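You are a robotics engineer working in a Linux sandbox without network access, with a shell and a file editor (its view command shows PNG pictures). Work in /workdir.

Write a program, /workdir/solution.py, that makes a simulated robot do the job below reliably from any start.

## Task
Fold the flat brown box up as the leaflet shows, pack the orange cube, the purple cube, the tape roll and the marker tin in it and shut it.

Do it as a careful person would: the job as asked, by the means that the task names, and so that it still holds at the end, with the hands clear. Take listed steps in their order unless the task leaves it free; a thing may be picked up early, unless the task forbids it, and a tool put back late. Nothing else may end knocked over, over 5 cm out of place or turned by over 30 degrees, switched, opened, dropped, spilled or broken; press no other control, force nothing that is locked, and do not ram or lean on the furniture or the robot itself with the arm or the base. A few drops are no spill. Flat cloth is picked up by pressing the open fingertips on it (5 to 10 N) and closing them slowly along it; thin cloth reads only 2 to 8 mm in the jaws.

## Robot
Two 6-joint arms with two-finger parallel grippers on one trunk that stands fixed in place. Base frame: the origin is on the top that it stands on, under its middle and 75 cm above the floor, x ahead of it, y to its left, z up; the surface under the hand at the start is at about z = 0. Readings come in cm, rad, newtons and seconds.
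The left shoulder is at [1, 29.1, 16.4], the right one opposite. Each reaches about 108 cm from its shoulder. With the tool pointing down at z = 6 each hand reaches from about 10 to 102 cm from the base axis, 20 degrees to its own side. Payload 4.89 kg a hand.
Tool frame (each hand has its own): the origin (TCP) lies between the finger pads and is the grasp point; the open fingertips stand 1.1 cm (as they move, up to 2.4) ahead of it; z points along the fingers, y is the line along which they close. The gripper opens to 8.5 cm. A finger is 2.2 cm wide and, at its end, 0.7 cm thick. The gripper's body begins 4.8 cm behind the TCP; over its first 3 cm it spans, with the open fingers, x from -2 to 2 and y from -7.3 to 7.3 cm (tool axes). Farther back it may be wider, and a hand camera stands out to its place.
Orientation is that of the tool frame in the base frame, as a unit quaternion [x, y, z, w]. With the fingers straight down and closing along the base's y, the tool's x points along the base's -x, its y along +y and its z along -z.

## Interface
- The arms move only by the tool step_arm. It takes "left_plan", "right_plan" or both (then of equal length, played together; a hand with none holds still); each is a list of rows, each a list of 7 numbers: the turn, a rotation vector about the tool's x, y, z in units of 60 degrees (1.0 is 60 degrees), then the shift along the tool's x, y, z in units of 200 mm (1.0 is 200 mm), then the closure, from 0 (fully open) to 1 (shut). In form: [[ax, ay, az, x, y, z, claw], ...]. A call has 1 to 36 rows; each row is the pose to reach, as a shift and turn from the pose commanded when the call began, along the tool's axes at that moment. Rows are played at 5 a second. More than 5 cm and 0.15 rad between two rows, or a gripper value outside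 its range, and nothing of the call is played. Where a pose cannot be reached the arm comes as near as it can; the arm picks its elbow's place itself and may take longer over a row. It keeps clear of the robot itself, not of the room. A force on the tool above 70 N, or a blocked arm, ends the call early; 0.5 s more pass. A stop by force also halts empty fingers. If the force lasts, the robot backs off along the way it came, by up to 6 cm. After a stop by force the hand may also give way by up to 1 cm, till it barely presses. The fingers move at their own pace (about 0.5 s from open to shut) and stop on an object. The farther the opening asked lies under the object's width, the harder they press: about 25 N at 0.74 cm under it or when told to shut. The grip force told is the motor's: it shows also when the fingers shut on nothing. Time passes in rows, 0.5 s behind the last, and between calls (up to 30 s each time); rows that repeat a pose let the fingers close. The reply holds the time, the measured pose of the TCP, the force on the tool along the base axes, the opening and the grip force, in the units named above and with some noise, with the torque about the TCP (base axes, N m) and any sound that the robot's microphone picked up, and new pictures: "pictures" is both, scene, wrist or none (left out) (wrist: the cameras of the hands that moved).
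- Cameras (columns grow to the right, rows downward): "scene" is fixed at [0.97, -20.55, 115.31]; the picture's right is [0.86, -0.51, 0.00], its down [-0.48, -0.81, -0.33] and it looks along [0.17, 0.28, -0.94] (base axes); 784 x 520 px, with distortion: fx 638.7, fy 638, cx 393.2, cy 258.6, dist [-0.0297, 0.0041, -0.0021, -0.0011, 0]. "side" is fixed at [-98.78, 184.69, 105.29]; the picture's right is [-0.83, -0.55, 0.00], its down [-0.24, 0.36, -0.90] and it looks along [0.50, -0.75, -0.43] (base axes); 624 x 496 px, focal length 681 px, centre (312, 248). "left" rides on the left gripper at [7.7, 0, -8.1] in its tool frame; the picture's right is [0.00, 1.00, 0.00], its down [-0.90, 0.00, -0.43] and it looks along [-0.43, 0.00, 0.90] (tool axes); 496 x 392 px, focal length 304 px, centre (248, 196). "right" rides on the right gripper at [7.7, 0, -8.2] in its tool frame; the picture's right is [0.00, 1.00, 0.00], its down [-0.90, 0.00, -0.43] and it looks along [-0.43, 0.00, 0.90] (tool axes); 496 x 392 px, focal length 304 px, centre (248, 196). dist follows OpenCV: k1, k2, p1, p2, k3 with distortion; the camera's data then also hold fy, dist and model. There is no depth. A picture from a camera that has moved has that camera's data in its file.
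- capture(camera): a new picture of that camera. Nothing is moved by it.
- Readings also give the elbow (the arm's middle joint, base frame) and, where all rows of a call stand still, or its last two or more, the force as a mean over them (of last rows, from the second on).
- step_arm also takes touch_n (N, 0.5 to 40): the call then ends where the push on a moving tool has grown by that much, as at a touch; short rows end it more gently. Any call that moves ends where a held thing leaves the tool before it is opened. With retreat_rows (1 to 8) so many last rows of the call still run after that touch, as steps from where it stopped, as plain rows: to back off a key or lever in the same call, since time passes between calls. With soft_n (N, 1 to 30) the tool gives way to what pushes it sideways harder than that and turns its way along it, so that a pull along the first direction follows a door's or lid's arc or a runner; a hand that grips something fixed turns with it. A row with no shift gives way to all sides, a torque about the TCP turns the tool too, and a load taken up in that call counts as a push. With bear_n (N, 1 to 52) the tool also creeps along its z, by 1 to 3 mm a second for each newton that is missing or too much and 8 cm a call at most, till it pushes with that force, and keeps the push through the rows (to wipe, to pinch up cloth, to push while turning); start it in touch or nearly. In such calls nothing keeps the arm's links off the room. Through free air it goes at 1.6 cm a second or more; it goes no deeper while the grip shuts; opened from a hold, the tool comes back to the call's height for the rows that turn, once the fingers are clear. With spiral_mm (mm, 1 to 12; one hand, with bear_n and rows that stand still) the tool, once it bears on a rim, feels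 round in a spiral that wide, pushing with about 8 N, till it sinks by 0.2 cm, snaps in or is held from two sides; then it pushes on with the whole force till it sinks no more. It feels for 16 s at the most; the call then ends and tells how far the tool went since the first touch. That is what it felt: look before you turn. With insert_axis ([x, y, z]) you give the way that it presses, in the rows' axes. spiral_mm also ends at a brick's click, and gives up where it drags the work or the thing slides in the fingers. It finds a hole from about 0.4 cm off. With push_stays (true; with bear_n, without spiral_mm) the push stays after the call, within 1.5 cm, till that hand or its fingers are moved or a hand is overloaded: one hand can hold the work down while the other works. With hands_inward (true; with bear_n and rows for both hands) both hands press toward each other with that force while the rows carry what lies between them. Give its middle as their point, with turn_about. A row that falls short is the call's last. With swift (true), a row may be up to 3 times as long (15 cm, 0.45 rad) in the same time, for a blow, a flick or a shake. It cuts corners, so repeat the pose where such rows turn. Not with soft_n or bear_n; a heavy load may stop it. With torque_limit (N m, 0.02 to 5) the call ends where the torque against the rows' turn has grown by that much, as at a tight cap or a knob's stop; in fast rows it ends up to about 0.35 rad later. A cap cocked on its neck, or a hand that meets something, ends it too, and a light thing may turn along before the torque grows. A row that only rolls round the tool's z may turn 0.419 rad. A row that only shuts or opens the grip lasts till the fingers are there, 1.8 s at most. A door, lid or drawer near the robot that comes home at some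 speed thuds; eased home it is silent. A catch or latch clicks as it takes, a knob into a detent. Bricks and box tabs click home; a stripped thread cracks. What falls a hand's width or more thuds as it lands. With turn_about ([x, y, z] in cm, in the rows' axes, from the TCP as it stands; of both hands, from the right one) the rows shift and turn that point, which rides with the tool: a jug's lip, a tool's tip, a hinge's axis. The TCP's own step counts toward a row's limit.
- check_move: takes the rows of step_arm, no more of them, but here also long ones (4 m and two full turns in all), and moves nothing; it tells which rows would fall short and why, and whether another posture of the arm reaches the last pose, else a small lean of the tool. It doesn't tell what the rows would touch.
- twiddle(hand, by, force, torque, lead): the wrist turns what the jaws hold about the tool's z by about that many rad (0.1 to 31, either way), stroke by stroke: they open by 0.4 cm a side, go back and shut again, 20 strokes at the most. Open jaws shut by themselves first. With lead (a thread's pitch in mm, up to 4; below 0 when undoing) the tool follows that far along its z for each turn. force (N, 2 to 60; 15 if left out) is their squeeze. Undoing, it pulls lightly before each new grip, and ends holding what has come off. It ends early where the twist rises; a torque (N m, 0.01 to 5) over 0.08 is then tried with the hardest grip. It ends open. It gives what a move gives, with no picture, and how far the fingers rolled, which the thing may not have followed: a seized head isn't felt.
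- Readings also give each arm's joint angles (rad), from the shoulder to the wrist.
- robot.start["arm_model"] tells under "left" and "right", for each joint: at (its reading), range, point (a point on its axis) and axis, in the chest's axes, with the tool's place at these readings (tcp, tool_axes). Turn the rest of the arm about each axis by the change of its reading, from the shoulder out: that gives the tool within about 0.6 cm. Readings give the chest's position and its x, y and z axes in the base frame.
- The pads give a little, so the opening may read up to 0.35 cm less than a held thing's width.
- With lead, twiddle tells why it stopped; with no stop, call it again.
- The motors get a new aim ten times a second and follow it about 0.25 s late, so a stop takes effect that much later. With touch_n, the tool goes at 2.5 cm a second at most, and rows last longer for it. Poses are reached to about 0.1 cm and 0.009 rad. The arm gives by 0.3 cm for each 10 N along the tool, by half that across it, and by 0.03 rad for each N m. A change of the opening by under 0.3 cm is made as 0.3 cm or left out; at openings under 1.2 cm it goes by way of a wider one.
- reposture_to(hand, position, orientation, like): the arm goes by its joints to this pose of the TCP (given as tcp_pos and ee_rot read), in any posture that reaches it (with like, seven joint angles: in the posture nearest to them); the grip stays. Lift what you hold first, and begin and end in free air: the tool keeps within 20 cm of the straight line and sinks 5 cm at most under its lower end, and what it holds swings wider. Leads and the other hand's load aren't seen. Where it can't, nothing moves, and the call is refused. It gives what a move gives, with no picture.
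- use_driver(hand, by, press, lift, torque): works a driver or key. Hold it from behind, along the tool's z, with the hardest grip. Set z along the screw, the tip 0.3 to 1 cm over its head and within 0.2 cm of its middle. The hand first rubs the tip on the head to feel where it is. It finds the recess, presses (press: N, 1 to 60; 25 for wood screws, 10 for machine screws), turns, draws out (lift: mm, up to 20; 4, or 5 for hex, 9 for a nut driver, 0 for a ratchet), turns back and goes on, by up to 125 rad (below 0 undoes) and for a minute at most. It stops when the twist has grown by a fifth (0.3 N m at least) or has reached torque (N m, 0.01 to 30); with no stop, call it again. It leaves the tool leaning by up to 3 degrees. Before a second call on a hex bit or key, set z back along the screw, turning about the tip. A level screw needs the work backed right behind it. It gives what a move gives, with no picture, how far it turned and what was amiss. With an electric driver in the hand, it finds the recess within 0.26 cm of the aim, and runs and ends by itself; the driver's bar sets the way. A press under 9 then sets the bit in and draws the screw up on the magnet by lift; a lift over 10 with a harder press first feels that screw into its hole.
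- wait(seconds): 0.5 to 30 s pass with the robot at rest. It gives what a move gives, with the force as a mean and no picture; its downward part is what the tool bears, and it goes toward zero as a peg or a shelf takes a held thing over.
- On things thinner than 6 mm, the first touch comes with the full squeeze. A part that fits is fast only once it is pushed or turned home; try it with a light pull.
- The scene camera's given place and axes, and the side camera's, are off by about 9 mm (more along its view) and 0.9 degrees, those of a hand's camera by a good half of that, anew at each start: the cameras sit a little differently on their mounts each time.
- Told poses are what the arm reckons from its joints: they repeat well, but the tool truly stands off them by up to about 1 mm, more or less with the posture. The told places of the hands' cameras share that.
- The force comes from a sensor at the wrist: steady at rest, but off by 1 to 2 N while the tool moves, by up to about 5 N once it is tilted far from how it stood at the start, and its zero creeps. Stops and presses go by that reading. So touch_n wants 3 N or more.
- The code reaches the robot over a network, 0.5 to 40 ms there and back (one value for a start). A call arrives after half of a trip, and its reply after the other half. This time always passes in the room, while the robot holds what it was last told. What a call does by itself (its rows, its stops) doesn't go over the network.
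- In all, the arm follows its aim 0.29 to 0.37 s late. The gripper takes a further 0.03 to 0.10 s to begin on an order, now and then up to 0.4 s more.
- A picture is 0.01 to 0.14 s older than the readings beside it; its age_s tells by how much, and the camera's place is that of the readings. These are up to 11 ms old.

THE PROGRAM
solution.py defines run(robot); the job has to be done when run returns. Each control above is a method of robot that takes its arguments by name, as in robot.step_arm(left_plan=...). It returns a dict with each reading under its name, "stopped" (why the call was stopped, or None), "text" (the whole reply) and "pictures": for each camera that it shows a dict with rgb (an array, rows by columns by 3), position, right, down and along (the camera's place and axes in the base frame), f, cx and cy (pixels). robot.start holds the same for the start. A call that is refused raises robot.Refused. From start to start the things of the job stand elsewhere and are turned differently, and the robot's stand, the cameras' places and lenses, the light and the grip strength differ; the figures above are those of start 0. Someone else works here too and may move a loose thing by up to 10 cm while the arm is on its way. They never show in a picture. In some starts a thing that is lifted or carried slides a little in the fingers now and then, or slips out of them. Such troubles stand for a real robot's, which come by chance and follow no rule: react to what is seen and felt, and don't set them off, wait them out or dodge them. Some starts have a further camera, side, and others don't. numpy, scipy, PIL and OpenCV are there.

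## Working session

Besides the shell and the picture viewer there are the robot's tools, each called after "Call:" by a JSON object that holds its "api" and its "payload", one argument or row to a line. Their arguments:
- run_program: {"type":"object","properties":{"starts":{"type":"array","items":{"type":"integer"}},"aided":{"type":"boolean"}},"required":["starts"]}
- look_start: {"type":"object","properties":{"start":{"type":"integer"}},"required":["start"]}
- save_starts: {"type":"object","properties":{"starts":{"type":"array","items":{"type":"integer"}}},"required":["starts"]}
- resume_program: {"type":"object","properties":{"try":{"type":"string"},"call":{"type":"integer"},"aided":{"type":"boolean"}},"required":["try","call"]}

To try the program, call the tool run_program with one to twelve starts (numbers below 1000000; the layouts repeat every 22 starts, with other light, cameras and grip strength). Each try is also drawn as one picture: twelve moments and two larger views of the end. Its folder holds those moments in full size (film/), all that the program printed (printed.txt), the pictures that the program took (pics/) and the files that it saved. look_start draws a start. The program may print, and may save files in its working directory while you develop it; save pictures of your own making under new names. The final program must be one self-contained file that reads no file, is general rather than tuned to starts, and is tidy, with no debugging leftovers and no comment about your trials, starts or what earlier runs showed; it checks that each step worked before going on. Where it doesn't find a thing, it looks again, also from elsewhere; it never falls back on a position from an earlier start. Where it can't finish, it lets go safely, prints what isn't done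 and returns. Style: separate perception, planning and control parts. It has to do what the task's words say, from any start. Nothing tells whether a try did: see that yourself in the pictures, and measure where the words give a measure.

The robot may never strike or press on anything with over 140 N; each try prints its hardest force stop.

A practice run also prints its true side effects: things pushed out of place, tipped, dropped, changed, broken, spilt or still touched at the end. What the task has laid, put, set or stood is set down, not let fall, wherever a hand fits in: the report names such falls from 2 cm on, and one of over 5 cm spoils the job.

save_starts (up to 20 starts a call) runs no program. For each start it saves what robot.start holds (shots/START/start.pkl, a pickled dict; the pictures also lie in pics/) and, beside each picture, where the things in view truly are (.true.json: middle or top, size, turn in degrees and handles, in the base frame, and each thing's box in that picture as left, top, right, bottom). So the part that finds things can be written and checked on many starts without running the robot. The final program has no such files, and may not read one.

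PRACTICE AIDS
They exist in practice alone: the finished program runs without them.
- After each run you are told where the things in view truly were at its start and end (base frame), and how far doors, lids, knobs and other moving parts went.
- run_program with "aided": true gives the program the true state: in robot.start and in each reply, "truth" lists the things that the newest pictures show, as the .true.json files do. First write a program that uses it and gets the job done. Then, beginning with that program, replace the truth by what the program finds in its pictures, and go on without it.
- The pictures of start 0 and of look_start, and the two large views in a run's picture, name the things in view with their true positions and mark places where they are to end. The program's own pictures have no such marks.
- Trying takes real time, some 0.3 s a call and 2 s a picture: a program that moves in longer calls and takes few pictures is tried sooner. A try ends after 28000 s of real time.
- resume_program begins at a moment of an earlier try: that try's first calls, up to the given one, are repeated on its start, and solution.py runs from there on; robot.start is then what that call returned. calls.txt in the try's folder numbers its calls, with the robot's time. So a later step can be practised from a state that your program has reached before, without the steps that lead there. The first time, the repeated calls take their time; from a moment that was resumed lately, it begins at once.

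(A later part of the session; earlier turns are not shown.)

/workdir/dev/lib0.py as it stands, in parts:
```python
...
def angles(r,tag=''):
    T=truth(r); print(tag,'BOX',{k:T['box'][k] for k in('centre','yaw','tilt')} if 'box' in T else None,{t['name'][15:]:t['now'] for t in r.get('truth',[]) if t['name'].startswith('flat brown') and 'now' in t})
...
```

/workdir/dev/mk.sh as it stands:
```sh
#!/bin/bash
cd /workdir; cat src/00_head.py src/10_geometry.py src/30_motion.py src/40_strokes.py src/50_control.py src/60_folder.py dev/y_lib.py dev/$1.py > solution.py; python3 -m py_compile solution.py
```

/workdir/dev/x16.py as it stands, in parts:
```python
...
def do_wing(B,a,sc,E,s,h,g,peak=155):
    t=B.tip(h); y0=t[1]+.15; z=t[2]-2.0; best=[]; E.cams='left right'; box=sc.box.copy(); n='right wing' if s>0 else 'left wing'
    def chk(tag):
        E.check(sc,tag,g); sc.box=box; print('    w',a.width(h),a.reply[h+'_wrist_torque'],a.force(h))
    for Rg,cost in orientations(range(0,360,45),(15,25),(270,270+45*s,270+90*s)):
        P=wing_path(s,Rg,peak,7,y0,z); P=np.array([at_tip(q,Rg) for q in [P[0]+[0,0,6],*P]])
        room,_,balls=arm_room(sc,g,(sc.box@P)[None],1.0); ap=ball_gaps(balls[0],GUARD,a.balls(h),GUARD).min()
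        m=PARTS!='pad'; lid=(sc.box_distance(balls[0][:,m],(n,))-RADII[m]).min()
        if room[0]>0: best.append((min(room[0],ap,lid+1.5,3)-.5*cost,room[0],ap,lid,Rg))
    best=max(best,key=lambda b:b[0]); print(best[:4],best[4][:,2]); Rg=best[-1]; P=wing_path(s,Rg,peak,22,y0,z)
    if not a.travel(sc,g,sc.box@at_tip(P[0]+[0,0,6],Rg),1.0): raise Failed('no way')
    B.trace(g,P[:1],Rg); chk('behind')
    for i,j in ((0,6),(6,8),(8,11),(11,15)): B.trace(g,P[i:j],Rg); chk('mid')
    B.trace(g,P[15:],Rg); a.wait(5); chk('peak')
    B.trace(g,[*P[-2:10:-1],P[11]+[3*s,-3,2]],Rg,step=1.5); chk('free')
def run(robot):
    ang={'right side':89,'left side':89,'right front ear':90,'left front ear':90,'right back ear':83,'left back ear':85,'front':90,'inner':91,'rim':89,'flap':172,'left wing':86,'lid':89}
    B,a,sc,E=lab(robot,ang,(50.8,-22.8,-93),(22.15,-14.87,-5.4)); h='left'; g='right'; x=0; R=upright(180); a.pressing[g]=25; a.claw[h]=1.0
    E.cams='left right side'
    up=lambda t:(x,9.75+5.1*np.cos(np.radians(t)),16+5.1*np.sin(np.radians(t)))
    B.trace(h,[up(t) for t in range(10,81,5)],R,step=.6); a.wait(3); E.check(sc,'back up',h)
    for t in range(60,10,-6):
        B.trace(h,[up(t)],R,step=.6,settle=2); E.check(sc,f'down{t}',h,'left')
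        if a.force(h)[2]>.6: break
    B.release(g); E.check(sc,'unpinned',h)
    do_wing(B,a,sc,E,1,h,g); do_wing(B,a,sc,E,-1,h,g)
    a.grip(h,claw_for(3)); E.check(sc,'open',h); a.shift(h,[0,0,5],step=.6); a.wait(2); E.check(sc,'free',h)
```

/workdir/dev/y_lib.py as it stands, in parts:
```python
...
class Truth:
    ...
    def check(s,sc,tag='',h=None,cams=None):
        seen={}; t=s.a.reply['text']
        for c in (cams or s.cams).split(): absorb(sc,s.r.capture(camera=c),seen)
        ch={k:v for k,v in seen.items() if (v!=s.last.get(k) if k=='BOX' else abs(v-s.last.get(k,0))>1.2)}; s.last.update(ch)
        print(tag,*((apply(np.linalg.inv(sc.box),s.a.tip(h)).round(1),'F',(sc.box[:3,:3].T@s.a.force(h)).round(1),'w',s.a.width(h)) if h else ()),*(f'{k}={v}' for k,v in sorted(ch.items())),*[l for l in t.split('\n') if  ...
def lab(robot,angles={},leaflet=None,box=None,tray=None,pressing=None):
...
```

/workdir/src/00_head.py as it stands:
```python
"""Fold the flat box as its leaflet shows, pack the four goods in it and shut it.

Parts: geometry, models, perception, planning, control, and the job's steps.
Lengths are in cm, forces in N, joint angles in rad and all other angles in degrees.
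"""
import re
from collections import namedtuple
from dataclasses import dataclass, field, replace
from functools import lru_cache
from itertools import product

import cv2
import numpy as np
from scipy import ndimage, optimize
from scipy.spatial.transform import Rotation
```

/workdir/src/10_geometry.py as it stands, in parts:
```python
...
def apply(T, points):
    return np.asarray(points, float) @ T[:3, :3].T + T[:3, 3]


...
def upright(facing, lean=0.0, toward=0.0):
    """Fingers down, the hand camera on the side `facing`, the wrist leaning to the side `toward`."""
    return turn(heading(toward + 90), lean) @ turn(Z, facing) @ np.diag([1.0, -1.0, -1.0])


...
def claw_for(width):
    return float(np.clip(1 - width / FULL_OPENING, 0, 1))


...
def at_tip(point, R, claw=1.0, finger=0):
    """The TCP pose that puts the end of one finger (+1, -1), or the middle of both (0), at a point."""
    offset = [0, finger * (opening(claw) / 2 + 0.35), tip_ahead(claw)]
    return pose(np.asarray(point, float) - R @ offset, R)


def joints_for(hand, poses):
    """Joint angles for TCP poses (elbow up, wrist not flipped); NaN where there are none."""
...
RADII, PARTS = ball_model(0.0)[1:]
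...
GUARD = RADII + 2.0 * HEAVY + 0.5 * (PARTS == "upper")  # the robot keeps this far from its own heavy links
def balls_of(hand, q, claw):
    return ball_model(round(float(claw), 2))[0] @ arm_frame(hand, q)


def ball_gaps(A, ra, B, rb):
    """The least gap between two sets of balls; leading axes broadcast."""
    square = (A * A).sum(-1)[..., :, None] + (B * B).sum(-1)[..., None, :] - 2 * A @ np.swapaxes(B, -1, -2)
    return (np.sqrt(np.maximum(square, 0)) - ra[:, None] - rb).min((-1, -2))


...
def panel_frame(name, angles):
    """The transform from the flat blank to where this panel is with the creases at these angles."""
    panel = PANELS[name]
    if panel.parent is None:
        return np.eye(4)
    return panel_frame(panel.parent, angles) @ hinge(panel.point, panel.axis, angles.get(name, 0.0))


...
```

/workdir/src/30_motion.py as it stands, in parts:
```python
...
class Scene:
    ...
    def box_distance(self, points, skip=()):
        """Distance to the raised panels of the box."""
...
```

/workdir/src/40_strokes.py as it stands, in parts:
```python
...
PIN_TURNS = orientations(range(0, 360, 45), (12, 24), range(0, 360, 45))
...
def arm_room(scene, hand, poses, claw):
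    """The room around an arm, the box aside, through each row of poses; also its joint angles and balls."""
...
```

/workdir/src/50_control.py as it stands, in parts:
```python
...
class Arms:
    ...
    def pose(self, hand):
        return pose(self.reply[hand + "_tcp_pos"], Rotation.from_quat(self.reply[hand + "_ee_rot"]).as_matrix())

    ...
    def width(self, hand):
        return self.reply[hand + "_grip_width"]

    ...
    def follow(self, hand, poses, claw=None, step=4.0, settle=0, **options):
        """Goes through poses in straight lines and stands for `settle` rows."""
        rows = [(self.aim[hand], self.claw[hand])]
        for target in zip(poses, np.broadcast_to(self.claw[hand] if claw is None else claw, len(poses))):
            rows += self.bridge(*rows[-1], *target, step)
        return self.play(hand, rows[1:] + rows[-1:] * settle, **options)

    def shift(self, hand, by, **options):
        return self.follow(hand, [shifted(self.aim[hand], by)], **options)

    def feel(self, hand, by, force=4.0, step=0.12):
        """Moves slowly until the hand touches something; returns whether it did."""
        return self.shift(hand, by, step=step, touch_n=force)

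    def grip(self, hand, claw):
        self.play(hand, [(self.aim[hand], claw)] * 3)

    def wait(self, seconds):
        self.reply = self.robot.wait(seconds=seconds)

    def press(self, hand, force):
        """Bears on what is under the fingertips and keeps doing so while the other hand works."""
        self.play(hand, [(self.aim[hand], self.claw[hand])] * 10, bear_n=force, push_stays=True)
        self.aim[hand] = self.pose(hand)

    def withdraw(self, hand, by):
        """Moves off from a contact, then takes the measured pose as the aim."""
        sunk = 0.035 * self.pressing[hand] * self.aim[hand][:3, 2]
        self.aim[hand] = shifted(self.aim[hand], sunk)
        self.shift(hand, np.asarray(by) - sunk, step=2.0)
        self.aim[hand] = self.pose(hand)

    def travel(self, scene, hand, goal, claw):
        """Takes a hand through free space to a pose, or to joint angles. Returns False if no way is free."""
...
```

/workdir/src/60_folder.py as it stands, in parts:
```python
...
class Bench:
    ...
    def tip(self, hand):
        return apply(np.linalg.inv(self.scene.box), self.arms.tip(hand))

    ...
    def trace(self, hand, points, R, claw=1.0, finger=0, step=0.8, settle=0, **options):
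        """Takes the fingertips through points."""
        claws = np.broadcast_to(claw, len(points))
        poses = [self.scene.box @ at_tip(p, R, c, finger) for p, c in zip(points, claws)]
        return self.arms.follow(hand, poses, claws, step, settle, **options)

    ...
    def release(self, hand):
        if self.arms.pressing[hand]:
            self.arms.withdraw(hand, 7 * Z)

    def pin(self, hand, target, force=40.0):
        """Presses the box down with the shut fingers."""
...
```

View /workdir/view/b.png

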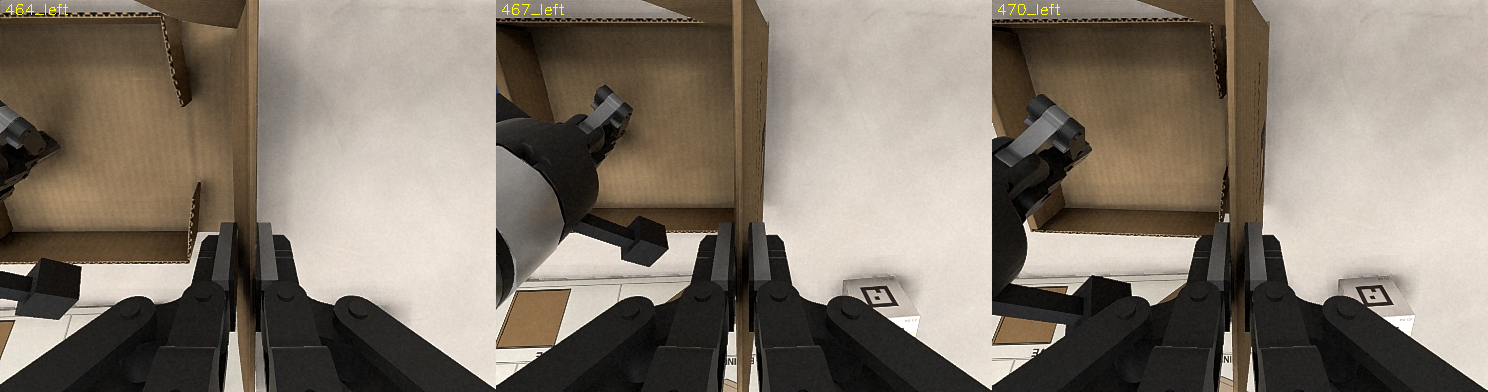

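```bash
cd /workdir; python3 - <<'E'
s=open('dev/x16.py').read()
s=s.replace("""    B.trace(h,[up(t) for t in range(10,81,5)],R,step=.6); a.wait(3); E.check(sc,'back up',h)
""","""    print(a.reply['text'])
    for t0 in (10,20,30,45,60):
        B.trace(h,[up(t) for t in range(t0,{10:20,20:30,30:45,45:60,60:81}[t0],5)],R,step=.6); E.check(sc,f'up{t0}',h,'left side'); print(a.reply['left_gripper_force'],a.reply['stopped'])
    a.wait(3); E.check(sc,'back up',h)
    if a.width(h)<.3: return
""")
open('dev/x16.py','w').write(s)
E
dev/mk.sh x16
```

```text
(no output)
```

Call:
{"api": "resume_program", "payload": {
  "try": "058_start11",
  "call": 403,
  "aided": true
}}

```text
start 11: the program ran to its end; ended at 650 s after 84 calls; force stops 0; side effects: none; picture: runs/060_start11/film.png
truly, at the start (base frame, cm): flat brown box middle [9.6, -22.1, 0.2], turned 10.0 degrees; orange cube middle [13.2, -61.8, 2.1], turned -40.0 degrees; flat brown box inside top [9.6, -22.0, 0.3], turned 10.0 degrees; purple cube middle [19.5, -68.7, 2.1], turned -52.0 degrees; tape roll middle [5.4, -68.9, 1.4], turned -47.0 degrees; marker tin middle [11.8, -75.8, 1.9], turned -47.0 degrees; flat box leaflet middle [49.2, -23.0, 13.3], turned -90.0 degrees; small white box middle [48.1, 10.1, 3.4], turned -90.0 degrees; mailer box lid middle [74.0, -39.7, 7.5], turned to -0.0 degrees (shut 0.0, open 125.0); violet test lamp middle [43.6, -83.6, 4.2], turned 142.0 degrees; flat brown box right back ear middle [19.1, -7.8, 0.2], turned to 0.0 degrees (shut 90.0, open 0.0); large mailer box middle [77.2, -39.8, 4.1], turned -91.0 degrees; flat brown box right side middle [21.3, -20.0, 0.2], turned to 0.0 degrees (shut 90.0, open 0.0); test lamp switch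 middle [41.7, -86.1, 3.0], turned to 7.0 degrees (shut -7.0, open 7.0); flat brown box right lid wing middle [15.9, 4.1, 0.2], turned to 0.0 degrees (shut 90.0, open 0.0); flat brown box right front ear middle [23.5, -32.3, 0.2], turned to -0.0 degrees (shut 90.0, open 0.0)
truly, at the end (base frame, cm): flat brown box middle [21.5, -16.0, 0.2], turned -6.0 degrees; flat brown box inside top [21.6, -15.8, 0.3], turned -6.0 degrees; purple cube middle [19.5, -68.7, 2.1], turned -52.0 degrees; tape roll middle [5.4, -68.9, 1.4], turned -47.0 degrees; flat brown box lid flap middle [23.8, 4.0, 19.5], turned to 104.3 degrees (shut 90.0, open 0.0); flat brown box left lid wing middle [14.4, 1.6, 11.6], turned to 88.4 degrees (shut 90.0, open 0.0); flat brown box lid middle [23.6, 2.3, 10.5], turned to 45.8 degrees (shut 90.0, open 0.0); flat brown box right lid wing middle [32.4, -0.4, 11.6], turned to 86.6 degrees (shut 90.0, open 0.0); flat brown box left back ear middle [16.0, -5.4, 2.7], turned to 84.5 degrees (shut 90.0, open 0.0); flat brown box left side middle [12.2, -14.9, 2.7], turned to 89.6 degrees (shut 90.0, open 0.0); flat brown box right back ear middle [29.3, -6.8, 2.7], turned to 82.6 degrees (shut 90.0, open 0.0); flat brown box back wall middle [22.9, -3.8, 1.0], turned to 20.5 degrees (shut 90.0, open 0.0); flat brown box left front ear middle [14.0, -24.8, 2.7], turned to 89.6 degrees (shut 90.0, open 0.0); flat brown box wall top middle [20.5, -25.5, 5.2], turned to 87.7 degrees (shut 90.0, open 0.0); flat brown box inner wall middle [20.5, -25.1, 2.7], turned to 91.4 degrees (shut 90.0, open 0.0); flat brown box right side middle [30.9, -17.0, 2.7], turned to 89.1 degrees (shut 90.0, open 0.0)
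truly, parts that move: mailer box lid turns from 0 (shut) to 125 (open) degrees: -0 at the start, -0 to -0 on the way, -0 at the end; flat brown box right back ear turns from 90 (shut) to 0 (open) degrees: 0 at the start, 0 to 86.3 on the way, 82.6 at the end; flat brown box right side turns from 90 (shut) to 0 (open) degrees: 0 at the start, 0 to 89.1 on the way, 89.1 at the end; test lamp switch turns from -7 (shut) to 7 (open) degrees: 7 at the start, 7 to 7 on the way, 7 at the end; flat brown box right lid wing turns from 90 (shut) to 0 (open) degrees: 0 at the start, 0 to 148.3 on the way, 86.6 at the end; flat brown box right front ear turns from 90 (shut) to 0 (open) degrees: -0 at the start, -0 to 89.6 on the way, 89.6 at the end; flat brown box lid flap turns from 90 (shut) to 0 (open) degrees: 172 at the start, 104.3 to 172 on the way, 104.3 at the end; flat brown box inner wall turns from 90 (shut) to 0 (open) degrees: 91.3 at the start, 91.3 to 91.4 on the way, 91.4 at the end
 [ 0.1 -0.1  0. ] w 0.53 LBE=85.3 lid=58.1
down48 [ 0.  13.1 19.9] F [ 0.2 -0.2  1.2] w 0.53 RBE=83.5 lid=62.3
unpinned [ 0.  13.2 19.9] F [ 0.7 -0.2  0.3] w 0.47
(np.float64(2.1605763406311196), np.float64(7.299792596260474), np.float64(2.7855763406311196), np.float64(8.932392414672256)) [-0.3   0.3  -0.91]
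behind [10.8 15.9 17.8] F [0.7 1.3 0.4] w 0.0 BOX=(22.3, -15.0, 0.2, -5.0, 0) back=30.4
    w 0.47 [-0.01, 0.1, -0.01] [ 1.  -0.1  0.1]
mid [12.  15.4 17.9] F [-0.2  6.8  0.6] w 0.0 BOX=(21.4, -15.7, 0.2, -8.0, 0) Rwing=11.2 lid=60.5
    w 0.56 [-0.19, 0.01, -0.7] [ 0.9 -6.  -0.3]
mid [11.8 15.6 17.9] F [-0.7  7.9  0.8] w 0.0 BOX=(20.3, -15.7, 0.2, -13.0, 0)
    w 0.78 [-0.27, 0.02, -0.77] [ 0.2 -6.2 -0.2]
mid [11.6 15.4 18. ] F [3.8 8.7 0. ] w 0.0 BOX=(18.8, -15.3, 0.2, -19.0, 0) Rwing=15.1
    w 0.96 [-0.22, 0.08, -0.84] [-4.7 -5.9  0.2]
mid [11.  14.1 17.9] F [12.1  7.6 -1.5] w 0.0 BOX=(18.2, -15.4, 0.2, -19.0, 1) Rwing=48.5
    w 0.99 [-0.25, 0.22, -0.81] [-12.7  -2.    2.3]
peak [ 8.1 12.1 18. ] F [ 7.9 -2.7  0.4] w 0.0 BOX=(20.7, -16.0, 0.8, -5.0, 4) Rwing=148.3 back=22.6 lid=67.0 rim=87.8
    w 0.53 [-0.08, 0.03, 0.05] [-6.1  3.5  1.1]
free [15.2  9.  19.9] F [ 0.7  1.8 -0.4] w 0.0 BOX=(21.0, -15.9, 0.7, -5.0, 3) Rwing=86.7 back=24.0
    w 0.53 [-0.08, -0.16, 0.0] [-0.5  0.   0.4]
(np.float64(-0.29842088226395047), np.float64(2.1720039602735928), np.float64(0.32657911773604953), np.float64(2.0536006885860907)) [ 0.3   0.3  -0.91]
behind [-9.9 17.  18. ] F [-0.2  0.4 -0.3] w 0.0
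    w 0.53 [-0.05, -0.14, -0.05] [-0.4 -0.4  0.5]
mid [-11.   14.8  18. ] F [ 0.4  0.7 -0.7] w 0.0
    w 0.53 [-0.07, -0.14, -0.04] [-0.4 -0.2  0.6]
mid [-11.   13.8  18. ] F [-0.1  1.  -0.7] w 0.0
    w 0.53 [-0.09, -0.13, -0.04] [-0.5 -0.1  0.4]
mid [-10.4  12.4  17.9] F [1.  0.6 0.3] w 0.0
    w 0.53 [-0.07, -0.13, -0.04] [-0.4 -0.2  0.8]
mid [-8.8 11.3 17.9] F [-1.6  0.1 -1.1] w 0.0 BOX=(21.1, -15.9, 0.7, -5.0, 3) Lwing=96.5
    w 0.53 [-0.11, -0.12, 0.03] [ 0.6 -0.8  0.6]
peak [-6.  11.7 17.8] F [-6.5 -3.3 -1.3] w 0.0 BOX=(21.3, -15.6, 0.6, -6.0, 3) Lwing=148.3 back=25.4 lid=65.3
    w 0.53 [-0.01, -0.24, -0.17] [6.2 2.7 1.3]
free [-13.2   8.8  20. ] F [ 0.6  0.2 -1. ] w 0.0 BOX=(21.2, -15.7, 0.6, -5.0, 3) Lwing=88.4
    w 0.53 [-0.07, -0.17, -0.01] [0.3 0.1 1.5]
open [ 0.4 14.3 20. ] F [0.4 0.2 1. ] w 3.01 BOX=(21.5, -15.9, 0.2, -6.0, 0) flap=117.3 lid=60.6
free [ 0.3 14.4 24.9] F [-0.1  0.4  0.3] w 3.01 BOX=(21.5, -16.0, 0.2, -6.0, 0) back=20.5 flap=104.3 lid=45.8
```

```bash
cd /workdir; grep -n -A14 -m1 '^up10' runs/060_start11/printed.txt | cut -c1-200; grep -v '^left\|^right\|^chest\|^time' runs/060_start11/printed.txt | head -3 | cut -c1-300
```

```text
2:up10 [-0.  14.7 17.2] F [-1.5  0.6 -2.8] w 0.71 BOX=(22.2, -14.9, 0.2, -5.0, 0) lid=74.6
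3-3.8 None
4-up20 [-0.  14.4 18. ] F [-0.   0.5 -3.6] w 0.71 lid=64.4
5-4.2 None
6-up30 [-0.  13.7 19.2] F [-0.1  0.9 -2.8] w 0.68 flap=169.7 lid=62.7
7-3.1 None
8-up45 [ 0.  12.7 20.1] F [-0.8  0.7 -3.8] w 0.53 flap=172.0 lid=60.4
9-27.9 None
10-up60 [-0.  10.7 21. ] F [ 2.5  1.6 -3.8] w 0.53 LBE=86.9 lid=47.4
11-25.1 None
12-back up [-0.  10.7 21. ] F [ 1.9  1.5 -3.2] w 0.53
13-down60 [ 0.  12.3 20.5] F [ 1.1  0.1 -0.5] w 0.53 RBE=85.0 lid=54.6
14-down54 [ 0.  12.8 20.2] F [ 0.1 -0.1  0. ] w 0.53 LBE=85.3 lid=58.1
15-down48 [ 0.  13.1 19.9] F [ 0.2 -0.2  1.2] w 0.53 RBE=83.5 lid=62.3
16-unpinned [ 0.  13.2 19.9] F [ 0.7 -0.2  0.3] w 0.47
taken
up10 [-0.  14.7 17.2] F [-1.5  0.6 -2.8] w 0.71 BOX=(22.2, -14.9, 0.2, -5.0, 0) lid=74.6
3.8 None
```

```bash
cd /workdir; tail -1 runs/060_start11/calls.txt; cat > dev/x17.py <<'E'
def run(robot):
    ang={'right side':89,'left side':89,'right front ear':90,'left front ear':90,'right back ear':83,'left back ear':85,'front':90,'inner':91,'rim':89,'flap':104,'left wing':88,'right wing':87,'lid':46,'back':20.5}
    B,a,sc,E=lab(robot,ang,(50.8,-22.8,-93),(21.5,-16.0,-6)); h='left'; g='right'; x=-3; R=upright(90)
    def pt(s,reach):
        return apply(panel_frame('lid',{'back':20.5+69.5*s,'lid':46+44*s}),[x,15+reach,0])+[0,1.1,0]
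    print(a.travel(sc,h,sc.box@at_tip((x,27,24),R),1.0))
    best=[]
    for Rg,cost in PIN_TURNS:
        P=np.array([at_tip(q,Rg) for q in [(5,-9.6,5.3),(5,-9.6,12)]])
        room,_,balls=arm_room(sc,g,(sc.box@P)[None],1.0)
        ap=ball_gaps(balls[0],GUARD,balls_of(h,joints_for(h,sc.box@at_tip(pt(.75,14),R)),1.),GUARD).min()
        lid=(replace(sc,angles={**ang,'back':75,'lid':80}).box_distance(balls[0],('front','rim','inner','right front ear','right side'))-RADII).min()
        if room[0]>0: best.append((min(room[0],ap,lid,3)-.3*cost,room[0],ap,lid,Rg))
    best=max(best,key=lambda b:b[0]); print(best[:4],best[4][:,2]); B.pin(g,at_tip((5,-9.6,5.3),best[-1]),20)
    E.cams='left right side'
    B.trace(h,[(x,26,17.3)],R,step=2); B.trace(h,[(x,21,17.8),pt(.21,16.3)],R,step=1); E.check(sc,'90',h); s0=.21
    for s in (.35,.45,.55,.65,.75,.82,.88,.94,1):
        if s==.82: B.release(g); B.arms.shift(g,[0,-8,3]); E.check(sc,'unpinned',h)
        if B.trace(h,[pt(u,np.interp(u,[.21,.5,1],[16.3,14,14])) for u in np.linspace(s0,s,5)[1:]],R,step=.8,settle=2,touch_n=12): print('TOUCH'); E.check(sc,f'{s}',h); return
        E.check(sc,f'{s}',h); s0=s
    a.feel(h,-1.5*Z,8); E.check(sc,'pressed',h); a.wait(5); a.withdraw(h,6*Z); E.check(sc,'free',h); a.wait(20); E.check(sc,'later',h,'left right side scene')
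E
dev/mk.sh x17
```

```text
487 649.6 s capture
```

Call:
{"api": "resume_program", "payload": {
  "try": "060_start11",
  "call": 487,
  "aided": true
}}

```text
start 11: the program ran to its end; ended at 672 s after 18 calls; force stops 0; side effects: parcel roll is still touched; parcel lid is still touched; picture: runs/061_start11/film.png
truly, at the start (base frame, cm): flat brown box middle [9.6, -22.1, 0.2], turned 10.0 degrees; orange cube middle [13.2, -61.8, 2.1], turned -40.0 degrees; flat brown box inside top [9.6, -22.0, 0.3], turned 10.0 degrees; purple cube middle [19.5, -68.7, 2.1], turned -52.0 degrees; tape roll middle [5.4, -68.9, 1.4], turned -47.0 degrees; marker tin middle [11.8, -75.8, 1.9], turned -47.0 degrees; flat box leaflet middle [49.2, -23.0, 13.3], turned -90.0 degrees; small white box middle [48.1, 10.1, 3.4], turned -90.0 degrees; mailer box lid middle [74.0, -39.7, 7.5], turned to -0.0 degrees (shut 0.0, open 125.0); violet test lamp middle [43.6, -83.6, 4.2], turned 142.0 degrees; flat brown box right back ear middle [19.1, -7.8, 0.2], turned to 0.0 degrees (shut 90.0, open 0.0); large mailer box middle [77.2, -39.8, 4.1], turned -91.0 degrees; flat brown box right side middle [21.3, -20.0, 0.2], turned to 0.0 degrees (shut 90.0, open 0.0); test lamp switch middle [41.7, -86.1, 3.0], turned to 7.0 degrees (shut -7.0, open 7.0); flat brown box right lid wing middle [15.9, 4.1, 0.2], turned to 0.0 degrees (shut 90.0, open 0.0); flat brown box right front ear middle [23.5, -32.3, 0.2], turned to -0.0 degrees (shut 90.0, open 0.0)
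truly, at the end (base frame, cm): flat brown box middle [21.5, -16.0, 0.2], turned -6.0 degrees; orange cube middle [13.2, -61.8, 2.1], turned -40.0 degrees; flat brown box inside top [21.5, -15.9, 0.3], turned -6.0 degrees; purple cube middle [19.5, -68.7, 2.1], turned -52.0 degrees; tape roll middle [5.4, -68.9, 1.4], turned -47.0 degrees; marker tin middle [11.8, -75.8, 1.9], turned -47.0 degrees; flat brown box right front ear middle [27.0, -26.2, 2.7], turned to 90.7 degrees (shut 90.0, open 0.0); flat brown box lid flap middle [22.0, -11.1, 19.0], turned to 104.1 degrees (shut 90.0, open 0.0); flat brown box wall top middle [20.5, -25.5, 5.2], turned to 87.7 degrees (shut 90.0, open 0.0); flat brown box inner wall middle [20.5, -25.2, 2.7], turned to 91.5 degrees (shut 90.0, open 0.0); flat brown box front wall middle [20.5, -25.9, 2.7], turned to 90.4 degrees (shut 90.0, open 0.0); flat brown box lid middle [22.5, -5.8, 11.6], turned to 78.6 degrees (shut 90.0, open 0.0); flat brown box left lid wing middle [13.4, -6.8, 11.2], turned to 87.7 degrees (shut 90.0, open 0.0); flat brown box right side middle [30.9, -17.0, 2.7], turned to 89.1 degrees (shut 90.0, open 0.0); flat brown box right lid wing middle [31.4, -8.6, 11.2], turned to 86.6 degrees (shut 90.0, open 0.0); flat brown box left back ear middle [15.9, -5.8, 2.7], turned to 89.6 degrees (shut 90.0, open 0.0)
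truly, parts that move: mailer box lid turns from 0 (shut) to 125 (open) degrees: -0 at the start, -0 to -0 on the way, -0 at the end; flat brown box right back ear turns from 90 (shut) to 0 (open) degrees: 0 at the start, 0 to 86.3 on the way, 82.6 at the end; flat brown box right side turns from 90 (shut) to 0 (open) degrees: 0 at the start, 0 to 89.1 on the way, 89.1 at the end; test lamp switch turns from -7 (shut) to 7 (open) degrees: 7 at the start, 7 to 7 on the way, 7 at the end; flat brown box right lid wing turns from 90 (shut) to 0 (open) degrees: 0 at the start, 0 to 148.3 on the way, 86.6 at the end; flat brown box right front ear turns from 90 (shut) to 0 (open) degrees: -0 at the start, -0 to 90.7 on the way, 90.7 at the end; flat brown box lid flap turns from 90 (shut) to 0 (open) degrees: 172 at the start, 104.1 to 172 on the way, 104.1 at the end; flat brown box inner wall turns from 90 (shut) to 0 (open) degrees: 91.3 at the start, 91.3 to 91.5 on the way, 91.5 at the end
True
(np.float64(1.9874833710891175), np.float64(3.99034984438593), np.float64(2.906449181986294), np.float64(2.1674833710891175)) [-0.15  0.15 -0.98]
90 [-3.  15.2 19.4] F [-0.1  0.6  0.7] w 0.0 BOX=(21.5, -16.0, 0.2, -6.0, 0) lid=64.2 rim=87.7
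0.35 [-3.  10.5 18.4] F [0.7 0.3 0.9] w 0.0 lid=77.6
TOUCH
0.45 [-3.   9.  17.8] F [-0.5  0.1  0.9] w 0.0 LBE=89.6
```

```bash
cd /workdir; python3 - <<'E'
s=open('dev/x16.py').read()
s=s[:s.index('def run')]
s=s.replace("z=t[2]-2.0","z=14.4").replace("for i,j in ((0,6),(6,8),(8,11),(11,15))","for i,j in ((0,6),(6,8),(8,15))")
s+='''def run(robot):
    ang={'right side':89,'left side':89,'right front ear':90,'left front ear':90,'right back ear':83,'left back ear':85,'front':90,'inner':91,'rim':89,'flap':172,'left wing':86,'lid':89}
    B,a,sc,E=lab(robot,ang,(50.8,-22.8,-93),(22.15,-14.87,-5.4)); h='left'; g='right'; x=0; R=upright(180); a.pressing[g]=25; a.claw[h]=1.0
    E.cams='left right side'; pin=np.linalg.inv(sc.box)@a.pose(g)
    for k in range(8):
        a.grip(h,1.0); print(a.width(h),a.reply['left_gripper_force'])
        if a.reply['left_gripper_force']>15: break
    reach=15.85
    def up(b): return apply(panel_frame('lid',{'back':b,'lid':90-b+np.interp(b,[0,50,82],[0,5,14])}),[x,15+reach,.3])
    B.trace(h,[up(t) for t in range(4,83,6)],R,step=.7); a.wait(3); E.check(sc,'back up',h)
    B.trace(h,[up(t) for t in range(76,3,-6)],R,step=.7); a.press(h,14); E.check(sc,'foot',h)
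    B.release(g); sc.angles.update(back=0,lid=90); E.check(sc,'unpinned',h)
    do_wing(B,a,sc,E,1,h,g,158)
    B.pin(g,pin,25); reach=B.tip(h)[2]-.15+.4; a.pressing[h]=0; E.cams='left right side'; E.check(sc,'pinned',h)
    B.trace(h,[up(t) for t in range(4,83,6)],R,step=.7); a.wait(5); E.check(sc,'back up',h)
    B.trace(h,[up(t) for t in range(76,50,-6)],R,step=.7); E.check(sc,'relaxed',h)
    a.grip(h,claw_for(3)); a.shift(h,[0,0,5],step=.8); B.release(g); E.check(sc,'free',h)
'''
open('dev/x18.py','w').write(s)
E
dev/mk.sh x18
```

```text
(no output)
```

Call:
{"api": "resume_program", "payload": {
  "try": "058_start11",
  "call": 403,
  "aided": true
}}

```text
start 11: the program crashed; ended at 575 s after 9 calls; force stops 0; side effects: parcel is still touched; parcel lid is still touched; parcel flap is still touched; picture: runs/062_start11/film.png
truly, at the start (base frame, cm): flat brown box middle [9.6, -22.1, 0.2], turned 10.0 degrees; orange cube middle [13.2, -61.8, 2.1], turned -40.0 degrees; flat brown box inside top [9.6, -22.0, 0.3], turned 10.0 degrees; purple cube middle [19.5, -68.7, 2.1], turned -52.0 degrees; tape roll middle [5.4, -68.9, 1.4], turned -47.0 degrees; marker tin middle [11.8, -75.8, 1.9], turned -47.0 degrees; flat box leaflet middle [49.2, -23.0, 13.3], turned -90.0 degrees; small white box middle [48.1, 10.1, 3.4], turned -90.0 degrees; mailer box lid middle [74.0, -39.7, 7.5], turned to -0.0 degrees (shut 0.0, open 125.0); violet test lamp middle [43.6, -83.6, 4.2], turned 142.0 degrees; flat brown box right back ear middle [19.1, -7.8, 0.2], turned to 0.0 degrees (shut 90.0, open 0.0); large mailer box middle [77.2, -39.8, 4.1], turned -91.0 degrees; flat brown box right side middle [21.3, -20.0, 0.2],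 turned to 0.0 degrees (shut 90.0, open 0.0); test lamp switch middle [41.7, -86.1, 3.0], turned to 7.0 degrees (shut -7.0, open 7.0); flat brown box right lid wing middle [15.9, 4.1, 0.2], turned to 0.0 degrees (shut 90.0, open 0.0); flat brown box right front ear middle [23.5, -32.3, 0.2], turned to -0.0 degrees (shut 90.0, open 0.0)
truly, at the end (base frame, cm): flat brown box middle [22.2, -14.9, 0.2], turned -5.0 degrees; orange cube middle [13.2, -61.8, 2.1], turned -40.0 degrees; flat brown box inside top [22.2, -14.7, 0.3], turned -5.0 degrees; purple cube middle [19.5, -68.7, 2.1], turned -52.0 degrees; tape roll middle [5.4, -68.9, 1.4], turned -47.0 degrees; marker tin middle [11.8, -75.8, 1.9], turned -47.0 degrees; flat brown box lid flap middle [22.9, -7.5, 20.8], turned to 168.1 degrees (shut 90.0, open 0.0); flat brown box inner wall middle [21.3, -24.1, 2.7], turned to 91.3 degrees (shut 90.0, open 0.0); flat brown box front wall middle [21.3, -24.8, 2.7], turned to 89.4 degrees (shut 90.0, open 0.0); flat brown box wall top middle [21.3, -24.5, 5.2], turned to 87.9 degrees (shut 90.0, open 0.0); flat brown box lid middle [23.1, -5.3, 13.7], turned to 40.8 degrees (shut 90.0, open 0.0); flat brown box left side middle [12.8, -14.0, 2.7], turned to 89.7 degrees (shut 90.0, open 0.0); flat brown box right side middle [31.6, -15.8, 2.7], turned to 89.0 degrees (shut 90.0, open 0.0); flat brown box left lid wing middle [13.9, -6.4, 13.6], turned to 86.0 degrees (shut 90.0, open 0.0); flat brown box back wall middle [23.2, -3.9, 2.4], turned to 64.1 degrees (shut 90.0, open 0.0); flat brown box left back ear middle [16.5, -4.6, 2.7], turned to 87.9 degrees (shut 90.0, open 0.0)
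truly, parts that move: mailer box lid turns from 0 (shut) to 125 (open) degrees: -0 at the start, -0 to -0 on the way, -0 at the end; flat brown box right back ear turns from 90 (shut) to 0 (open) degrees: 0 at the start, 0 to 0 on the way, 0 at the end; flat brown box right side turns from 90 (shut) to 0 (open) degrees: 0 at the start, 0 to 89.1 on the way, 89 at the end; test lamp switch turns from -7 (shut) to 7 (open) degrees: 7 at the start, 7 to 7 on the way, 7 at the end; flat brown box right lid wing turns from 90 (shut) to 0 (open) degrees: 0 at the start, 0 to 1.2 on the way, 1.2 at the end; flat brown box right front ear turns from 90 (shut) to 0 (open) degrees: -0 at the start, -0 to -0 on the way, -0 at the end; flat brown box lid flap turns from 90 (shut) to 0 (open) degrees: 172 at the start, 168.1 to 172 on the way, 168.1 at the end; flat brown box inner wall turns from 90 (shut) to 0 (open) degrees: 91.3 at the start, 91.3 to 91.3 on the way, 91.3 at the end
0.71 3.9
0.71 3.8
0.71 4.2
0.71 4.0
0.71 4.0
0.71 3.7
0.71 3.8
0.71 4.2
Traceback (most recent call last):
  File "solution.py", line 957, in run
    B.trace(h,[up(t) for t in range(4,83,6)],R,step=.7); a.wait(3); E.check(sc,'back up',h)
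    ~~~~~~~^^^^^^^^^^^^^^^^^^^^^^^^^^^^^^^^^^^^^^^^^^^^
  File "solution.py", line 779, in trace
    return self.arms.follow(hand, poses, claws, step, settle, **options)
           ~~~~~~~~~~~~~~~~^^^^^^^^^^^^^^^^^^^^^^^^^^^^^^^^^^^^^^^^^^^^^
  File "solution.py", line 707, in follow
    return self.play(hand, rows[1:] + rows[-1:] * settle, **options)
           ~~~~~~~~~^^^^^^^^^^^^^^^^^^^^^^^^^^^^^^^^^^^^^^^^^^^^^^^^
  File "solution.py", line 690, in play
    raise Failed(f"the {hand} hand's move ended early ({stopped})")
<run_path>.Failed: the left hand's move ended early (out of reach)
```

```bash
cd /workdir; python3 - <<'E'
s=open('dev/x18.py').read()
a=s.index("    for k in range(8):"); b=s.index("    B.trace(h,[up(t) for t in range(76,3,-6)]")
s=s[:a]+'''    def firm(tag): print(tag,a.width(h),a.reply['left_gripper_force']); return a.reply['left_gripper_force']>15
    for w in (1.0,1.3,2.2):
        a.grip(h,claw_for(w)); firm(f'open{w}'); a.grip(h,1.0)
        if firm('shut'): break
    else:
        for k in range(8):
            a.shift(h,.25*Z,step=.25,settle=2)
            if firm(f'up{k}'): break
    reach=B.tip(h)[2]-.15
    def up(b): return apply(panel_frame('lid',{'back':b,'lid':90-b+np.interp(b,[0,50,82],[0,2,4])}),[x,15+reach,.3])
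    def ups(bs): a.follow(h,[sc.box@at_tip(up(b),upright(180,np.interp(b,[0,30,82],[0,0,20]),90)) for b in bs],step=.7)
    ups(range(4,59,6)); E.check(sc,'back 58',h); ups(range(64,83,6)); a.wait(3); E.check(sc,'back up',h); firm('')
'''+s[b:]
s=s.replace("B.trace(h,[up(t) for t in range(76,3,-6)],R,step=.7)","ups(range(76,3,-6))").replace("B.trace(h,[up(t) for t in range(4,83,6)],R,step=.7)","ups(range(4,83,6))").replace("B.trace(h,[up(t) for t in range(76,50,-6)],R,step=.7)","ups(range(76,45,-6))")
open('dev/x18.py','w').write(s)
E
dev/mk.sh x18
```

```text
(no output)
```

Call:
{"api": "resume_program", "payload": {
  "try": "058_start11",
  "call": 403,
  "aided": true
}}

```text
start 11: the program ran to its end; ended at 643 s after 64 calls; force stops 0; side effects: none; picture: runs/063_start11/film.png
truly, at the start (base frame, cm): flat brown box middle [9.6, -22.1, 0.2], turned 10.0 degrees; orange cube middle [13.2, -61.8, 2.1], turned -40.0 degrees; flat brown box inside top [9.6, -22.0, 0.3], turned 10.0 degrees; purple cube middle [19.5, -68.7, 2.1], turned -52.0 degrees; tape roll middle [5.4, -68.9, 1.4], turned -47.0 degrees; marker tin middle [11.8, -75.8, 1.9], turned -47.0 degrees; flat box leaflet middle [49.2, -23.0, 13.3], turned -90.0 degrees; small white box middle [48.1, 10.1, 3.4], turned -90.0 degrees; mailer box lid middle [74.0, -39.7, 7.5], turned to -0.0 degrees (shut 0.0, open 125.0); violet test lamp middle [43.6, -83.6, 4.2], turned 142.0 degrees; flat brown box right back ear middle [19.1, -7.8, 0.2], turned to 0.0 degrees (shut 90.0, open 0.0); large mailer box middle [77.2, -39.8, 4.1], turned -91.0 degrees; flat brown box right side middle [21.3, -20.0, 0.2], turned to 0.0 degrees (shut 90.0, open 0.0); test lamp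 switch middle [41.7, -86.1, 3.0], turned to 7.0 degrees (shut -7.0, open 7.0); flat brown box right lid wing middle [15.9, 4.1, 0.2], turned to 0.0 degrees (shut 90.0, open 0.0); flat brown box right front ear middle [23.5, -32.3, 0.2], turned to -0.0 degrees (shut 90.0, open 0.0)
truly, at the end (base frame, cm): flat brown box middle [22.2, -15.1, 0.2], turned -6.0 degrees; orange cube middle [13.2, -61.8, 2.1], turned -40.0 degrees; flat brown box inside top [22.3, -15.0, 0.3], turned -6.0 degrees; purple cube middle [19.5, -68.7, 2.1], turned -52.0 degrees; tape roll middle [5.4, -68.9, 1.4], turned -47.0 degrees; marker tin middle [11.8, -75.8, 1.9], turned -47.0 degrees; flat brown box wall top middle [21.2, -24.7, 5.2], turned to 87.7 degrees (shut 90.0, open 0.0); flat brown box inner wall middle [21.3, -24.3, 2.7], turned to 91.5 degrees (shut 90.0, open 0.0); flat brown box lid flap middle [24.3, 4.8, 19.6], turned to 104.2 degrees (shut 90.0, open 0.0); flat brown box front wall middle [21.2, -25.0, 2.7], turned to 89.4 degrees (shut 90.0, open 0.0); flat brown box right front ear middle [27.7, -25.3, 2.7], turned to 89.6 degrees (shut 90.0, open 0.0); flat brown box left front ear middle [14.8, -24.0, 2.7], turned to 89.6 degrees (shut 90.0, open 0.0); flat brown box right side middle [31.6, -16.1, 2.7], turned to 89.0 degrees (shut 90.0, open 0.0); flat brown box left side middle [12.9, -14.1, 2.7], turned to 89.6 degrees (shut 90.0, open 0.0); flat brown box left back ear middle [16.7, -4.7, 2.7], turned to 84.9 degrees (shut 90.0, open 0.0); flat brown box right back ear middle [29.9, -6.0, 2.7], turned to 82.8 degrees (shut 90.0, open 0.0)
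truly, parts that move: mailer box lid turns from 0 (shut) to 125 (open) degrees: -0 at the start, -0 to -0 on the way, -0 at the end; flat brown box right back ear turns from 90 (shut) to 0 (open) degrees: 0 at the start, 0 to 82.8 on the way, 82.8 at the end; flat brown box right side turns from 90 (shut) to 0 (open) degrees: 0 at the start, 0 to 89.1 on the way, 89 at the end; test lamp switch turns from -7 (shut) to 7 (open) degrees: 7 at the start, 7 to 7 on the way, 7 at the end; flat brown box right lid wing turns from 90 (shut) to 0 (open) degrees: 0 at the start, 0 to 148.7 on the way, 86.9 at the end; flat brown box right front ear turns from 90 (shut) to 0 (open) degrees: -0 at the start, -0 to 89.6 on the way, 89.6 at the end; flat brown box lid flap turns from 90 (shut) to 0 (open) degrees: 172 at the start, 104.2 to 172 on the way, 104.2 at the end; flat brown box inner wall turns from 90 (shut) to 0 (open) degrees: 91.3 at the start, 91.3 to 91.5 on the way, 91.5 at the end
open1.0 1.05 1.9
shut 0.71 15.5
back 58 [-0.  11.9 20.4] F [-1.9  3.  -4. ] w 0.81 BOX=(22.2, -14.9, 0.2, -5.0, 0) lid=28.4
back up [-0.2  9.6 21.1] F [-2.3  4.2 -1.7] w 1.15 BOX=(22.2, -14.9, 0.2, -6.0, 0) back=90.5 flap=164.0 lid=-1.1
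 1.15 26.4
foot [-0.1 14.7 16.1] F [-5.5  0.1  9.3] w 0.68 BOX=(22.3, -14.9, 0.2, -6.0, 0) flap=172.0 lid=90.1
unpinned [-0.1 14.8 16.1] F [-2.9  0.5  8.4] w 0.68 BOX=(22.4, -14.9, 0.2, -6.0, 0)
(np.float64(1.5516416159037374), np.float64(5.183007953498317), np.float64(2.742655191199589), np.float64(0.6766416159037374)) [-0.3   0.3  -0.91]
behind [10.9 17.4 14.4] F [1.2 1.3 0.9] w 0.0 back=-0.0
    w 0.68 [0.02, 0.02, -0.03] [-2.3  0.4  8.4]
mid [11.8 15.8 14.5] F [0.2 7.5 1.9] w 0.0 BOX=(21.6, -14.4, 0.2, -10.0, 0) Rwing=13.3 lid=92.1
    w 0.81 [-0.15, 0.0, -0.42] [ 0.3 -6.5  8.3]
mid [11.8 15.2 14.4] F [ 0.3  7.9 -0.4] w 0.0 BOX=(20.7, -13.8, 0.2, -14.0, 0) Rwing=14.7 lid=93.8
    w 0.96 [-0.16, 0.0, -0.58] [-1.7 -6.8  9.3]
mid [10.6 14.1 14.5] F [14.5  8.1 -3.6] w 0.0 BOX=(18.9, -13.8, 0.2, -20.0, 0) Rwing=55.4 lid=92.1
    w 1.15 [-0.26, 0.02, -0.78] [-12.   -2.   11.3]
peak [ 7.  12.8 14.4] F [11.1 -5.6 -1. ] w 0.0 BOX=(22.0, -15.1, 0.5, -6.0, 2) Rwing=148.7 back=2.2 lid=88.7 rim=87.8
    w 0.68 [-0.15, -0.03, 0.03] [-8.6  6.2  9.6]
free [14.1  9.6 16.4] F [ 1.   1.1 -0.2] w 0.0 BOX=(22.2, -15.1, 0.5, -6.0, 2) Rwing=87.0
    w 0.68 [-0.11, 0.06, -0.01] [-2.9  0.8 10.4]
pinned [ 0. 15. 16.] F [-2.1  0.3 10.1] w 0.68 BOX=(22.2, -15.2, 0.2, -6.0, 0)
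back up [ 0.1  9.5 20.9] F [0.1 4.6 2.9] w 1.36 BOX=(22.2, -15.1, 0.1, -6.0, 0) flap=158.9 lid=23.4
relaxed [ 0.1 12.8 19.5] F [ 2.2 -0.1  0.9] w 0.65 flap=172.0 lid=50.8
free [ 0.  12.9 24.4] F [-0.6  0.   0.2] w 3.01 BOX=(22.2, -15.1, 0.2, -6.0, 0) flap=104.2 lid=44.6
```

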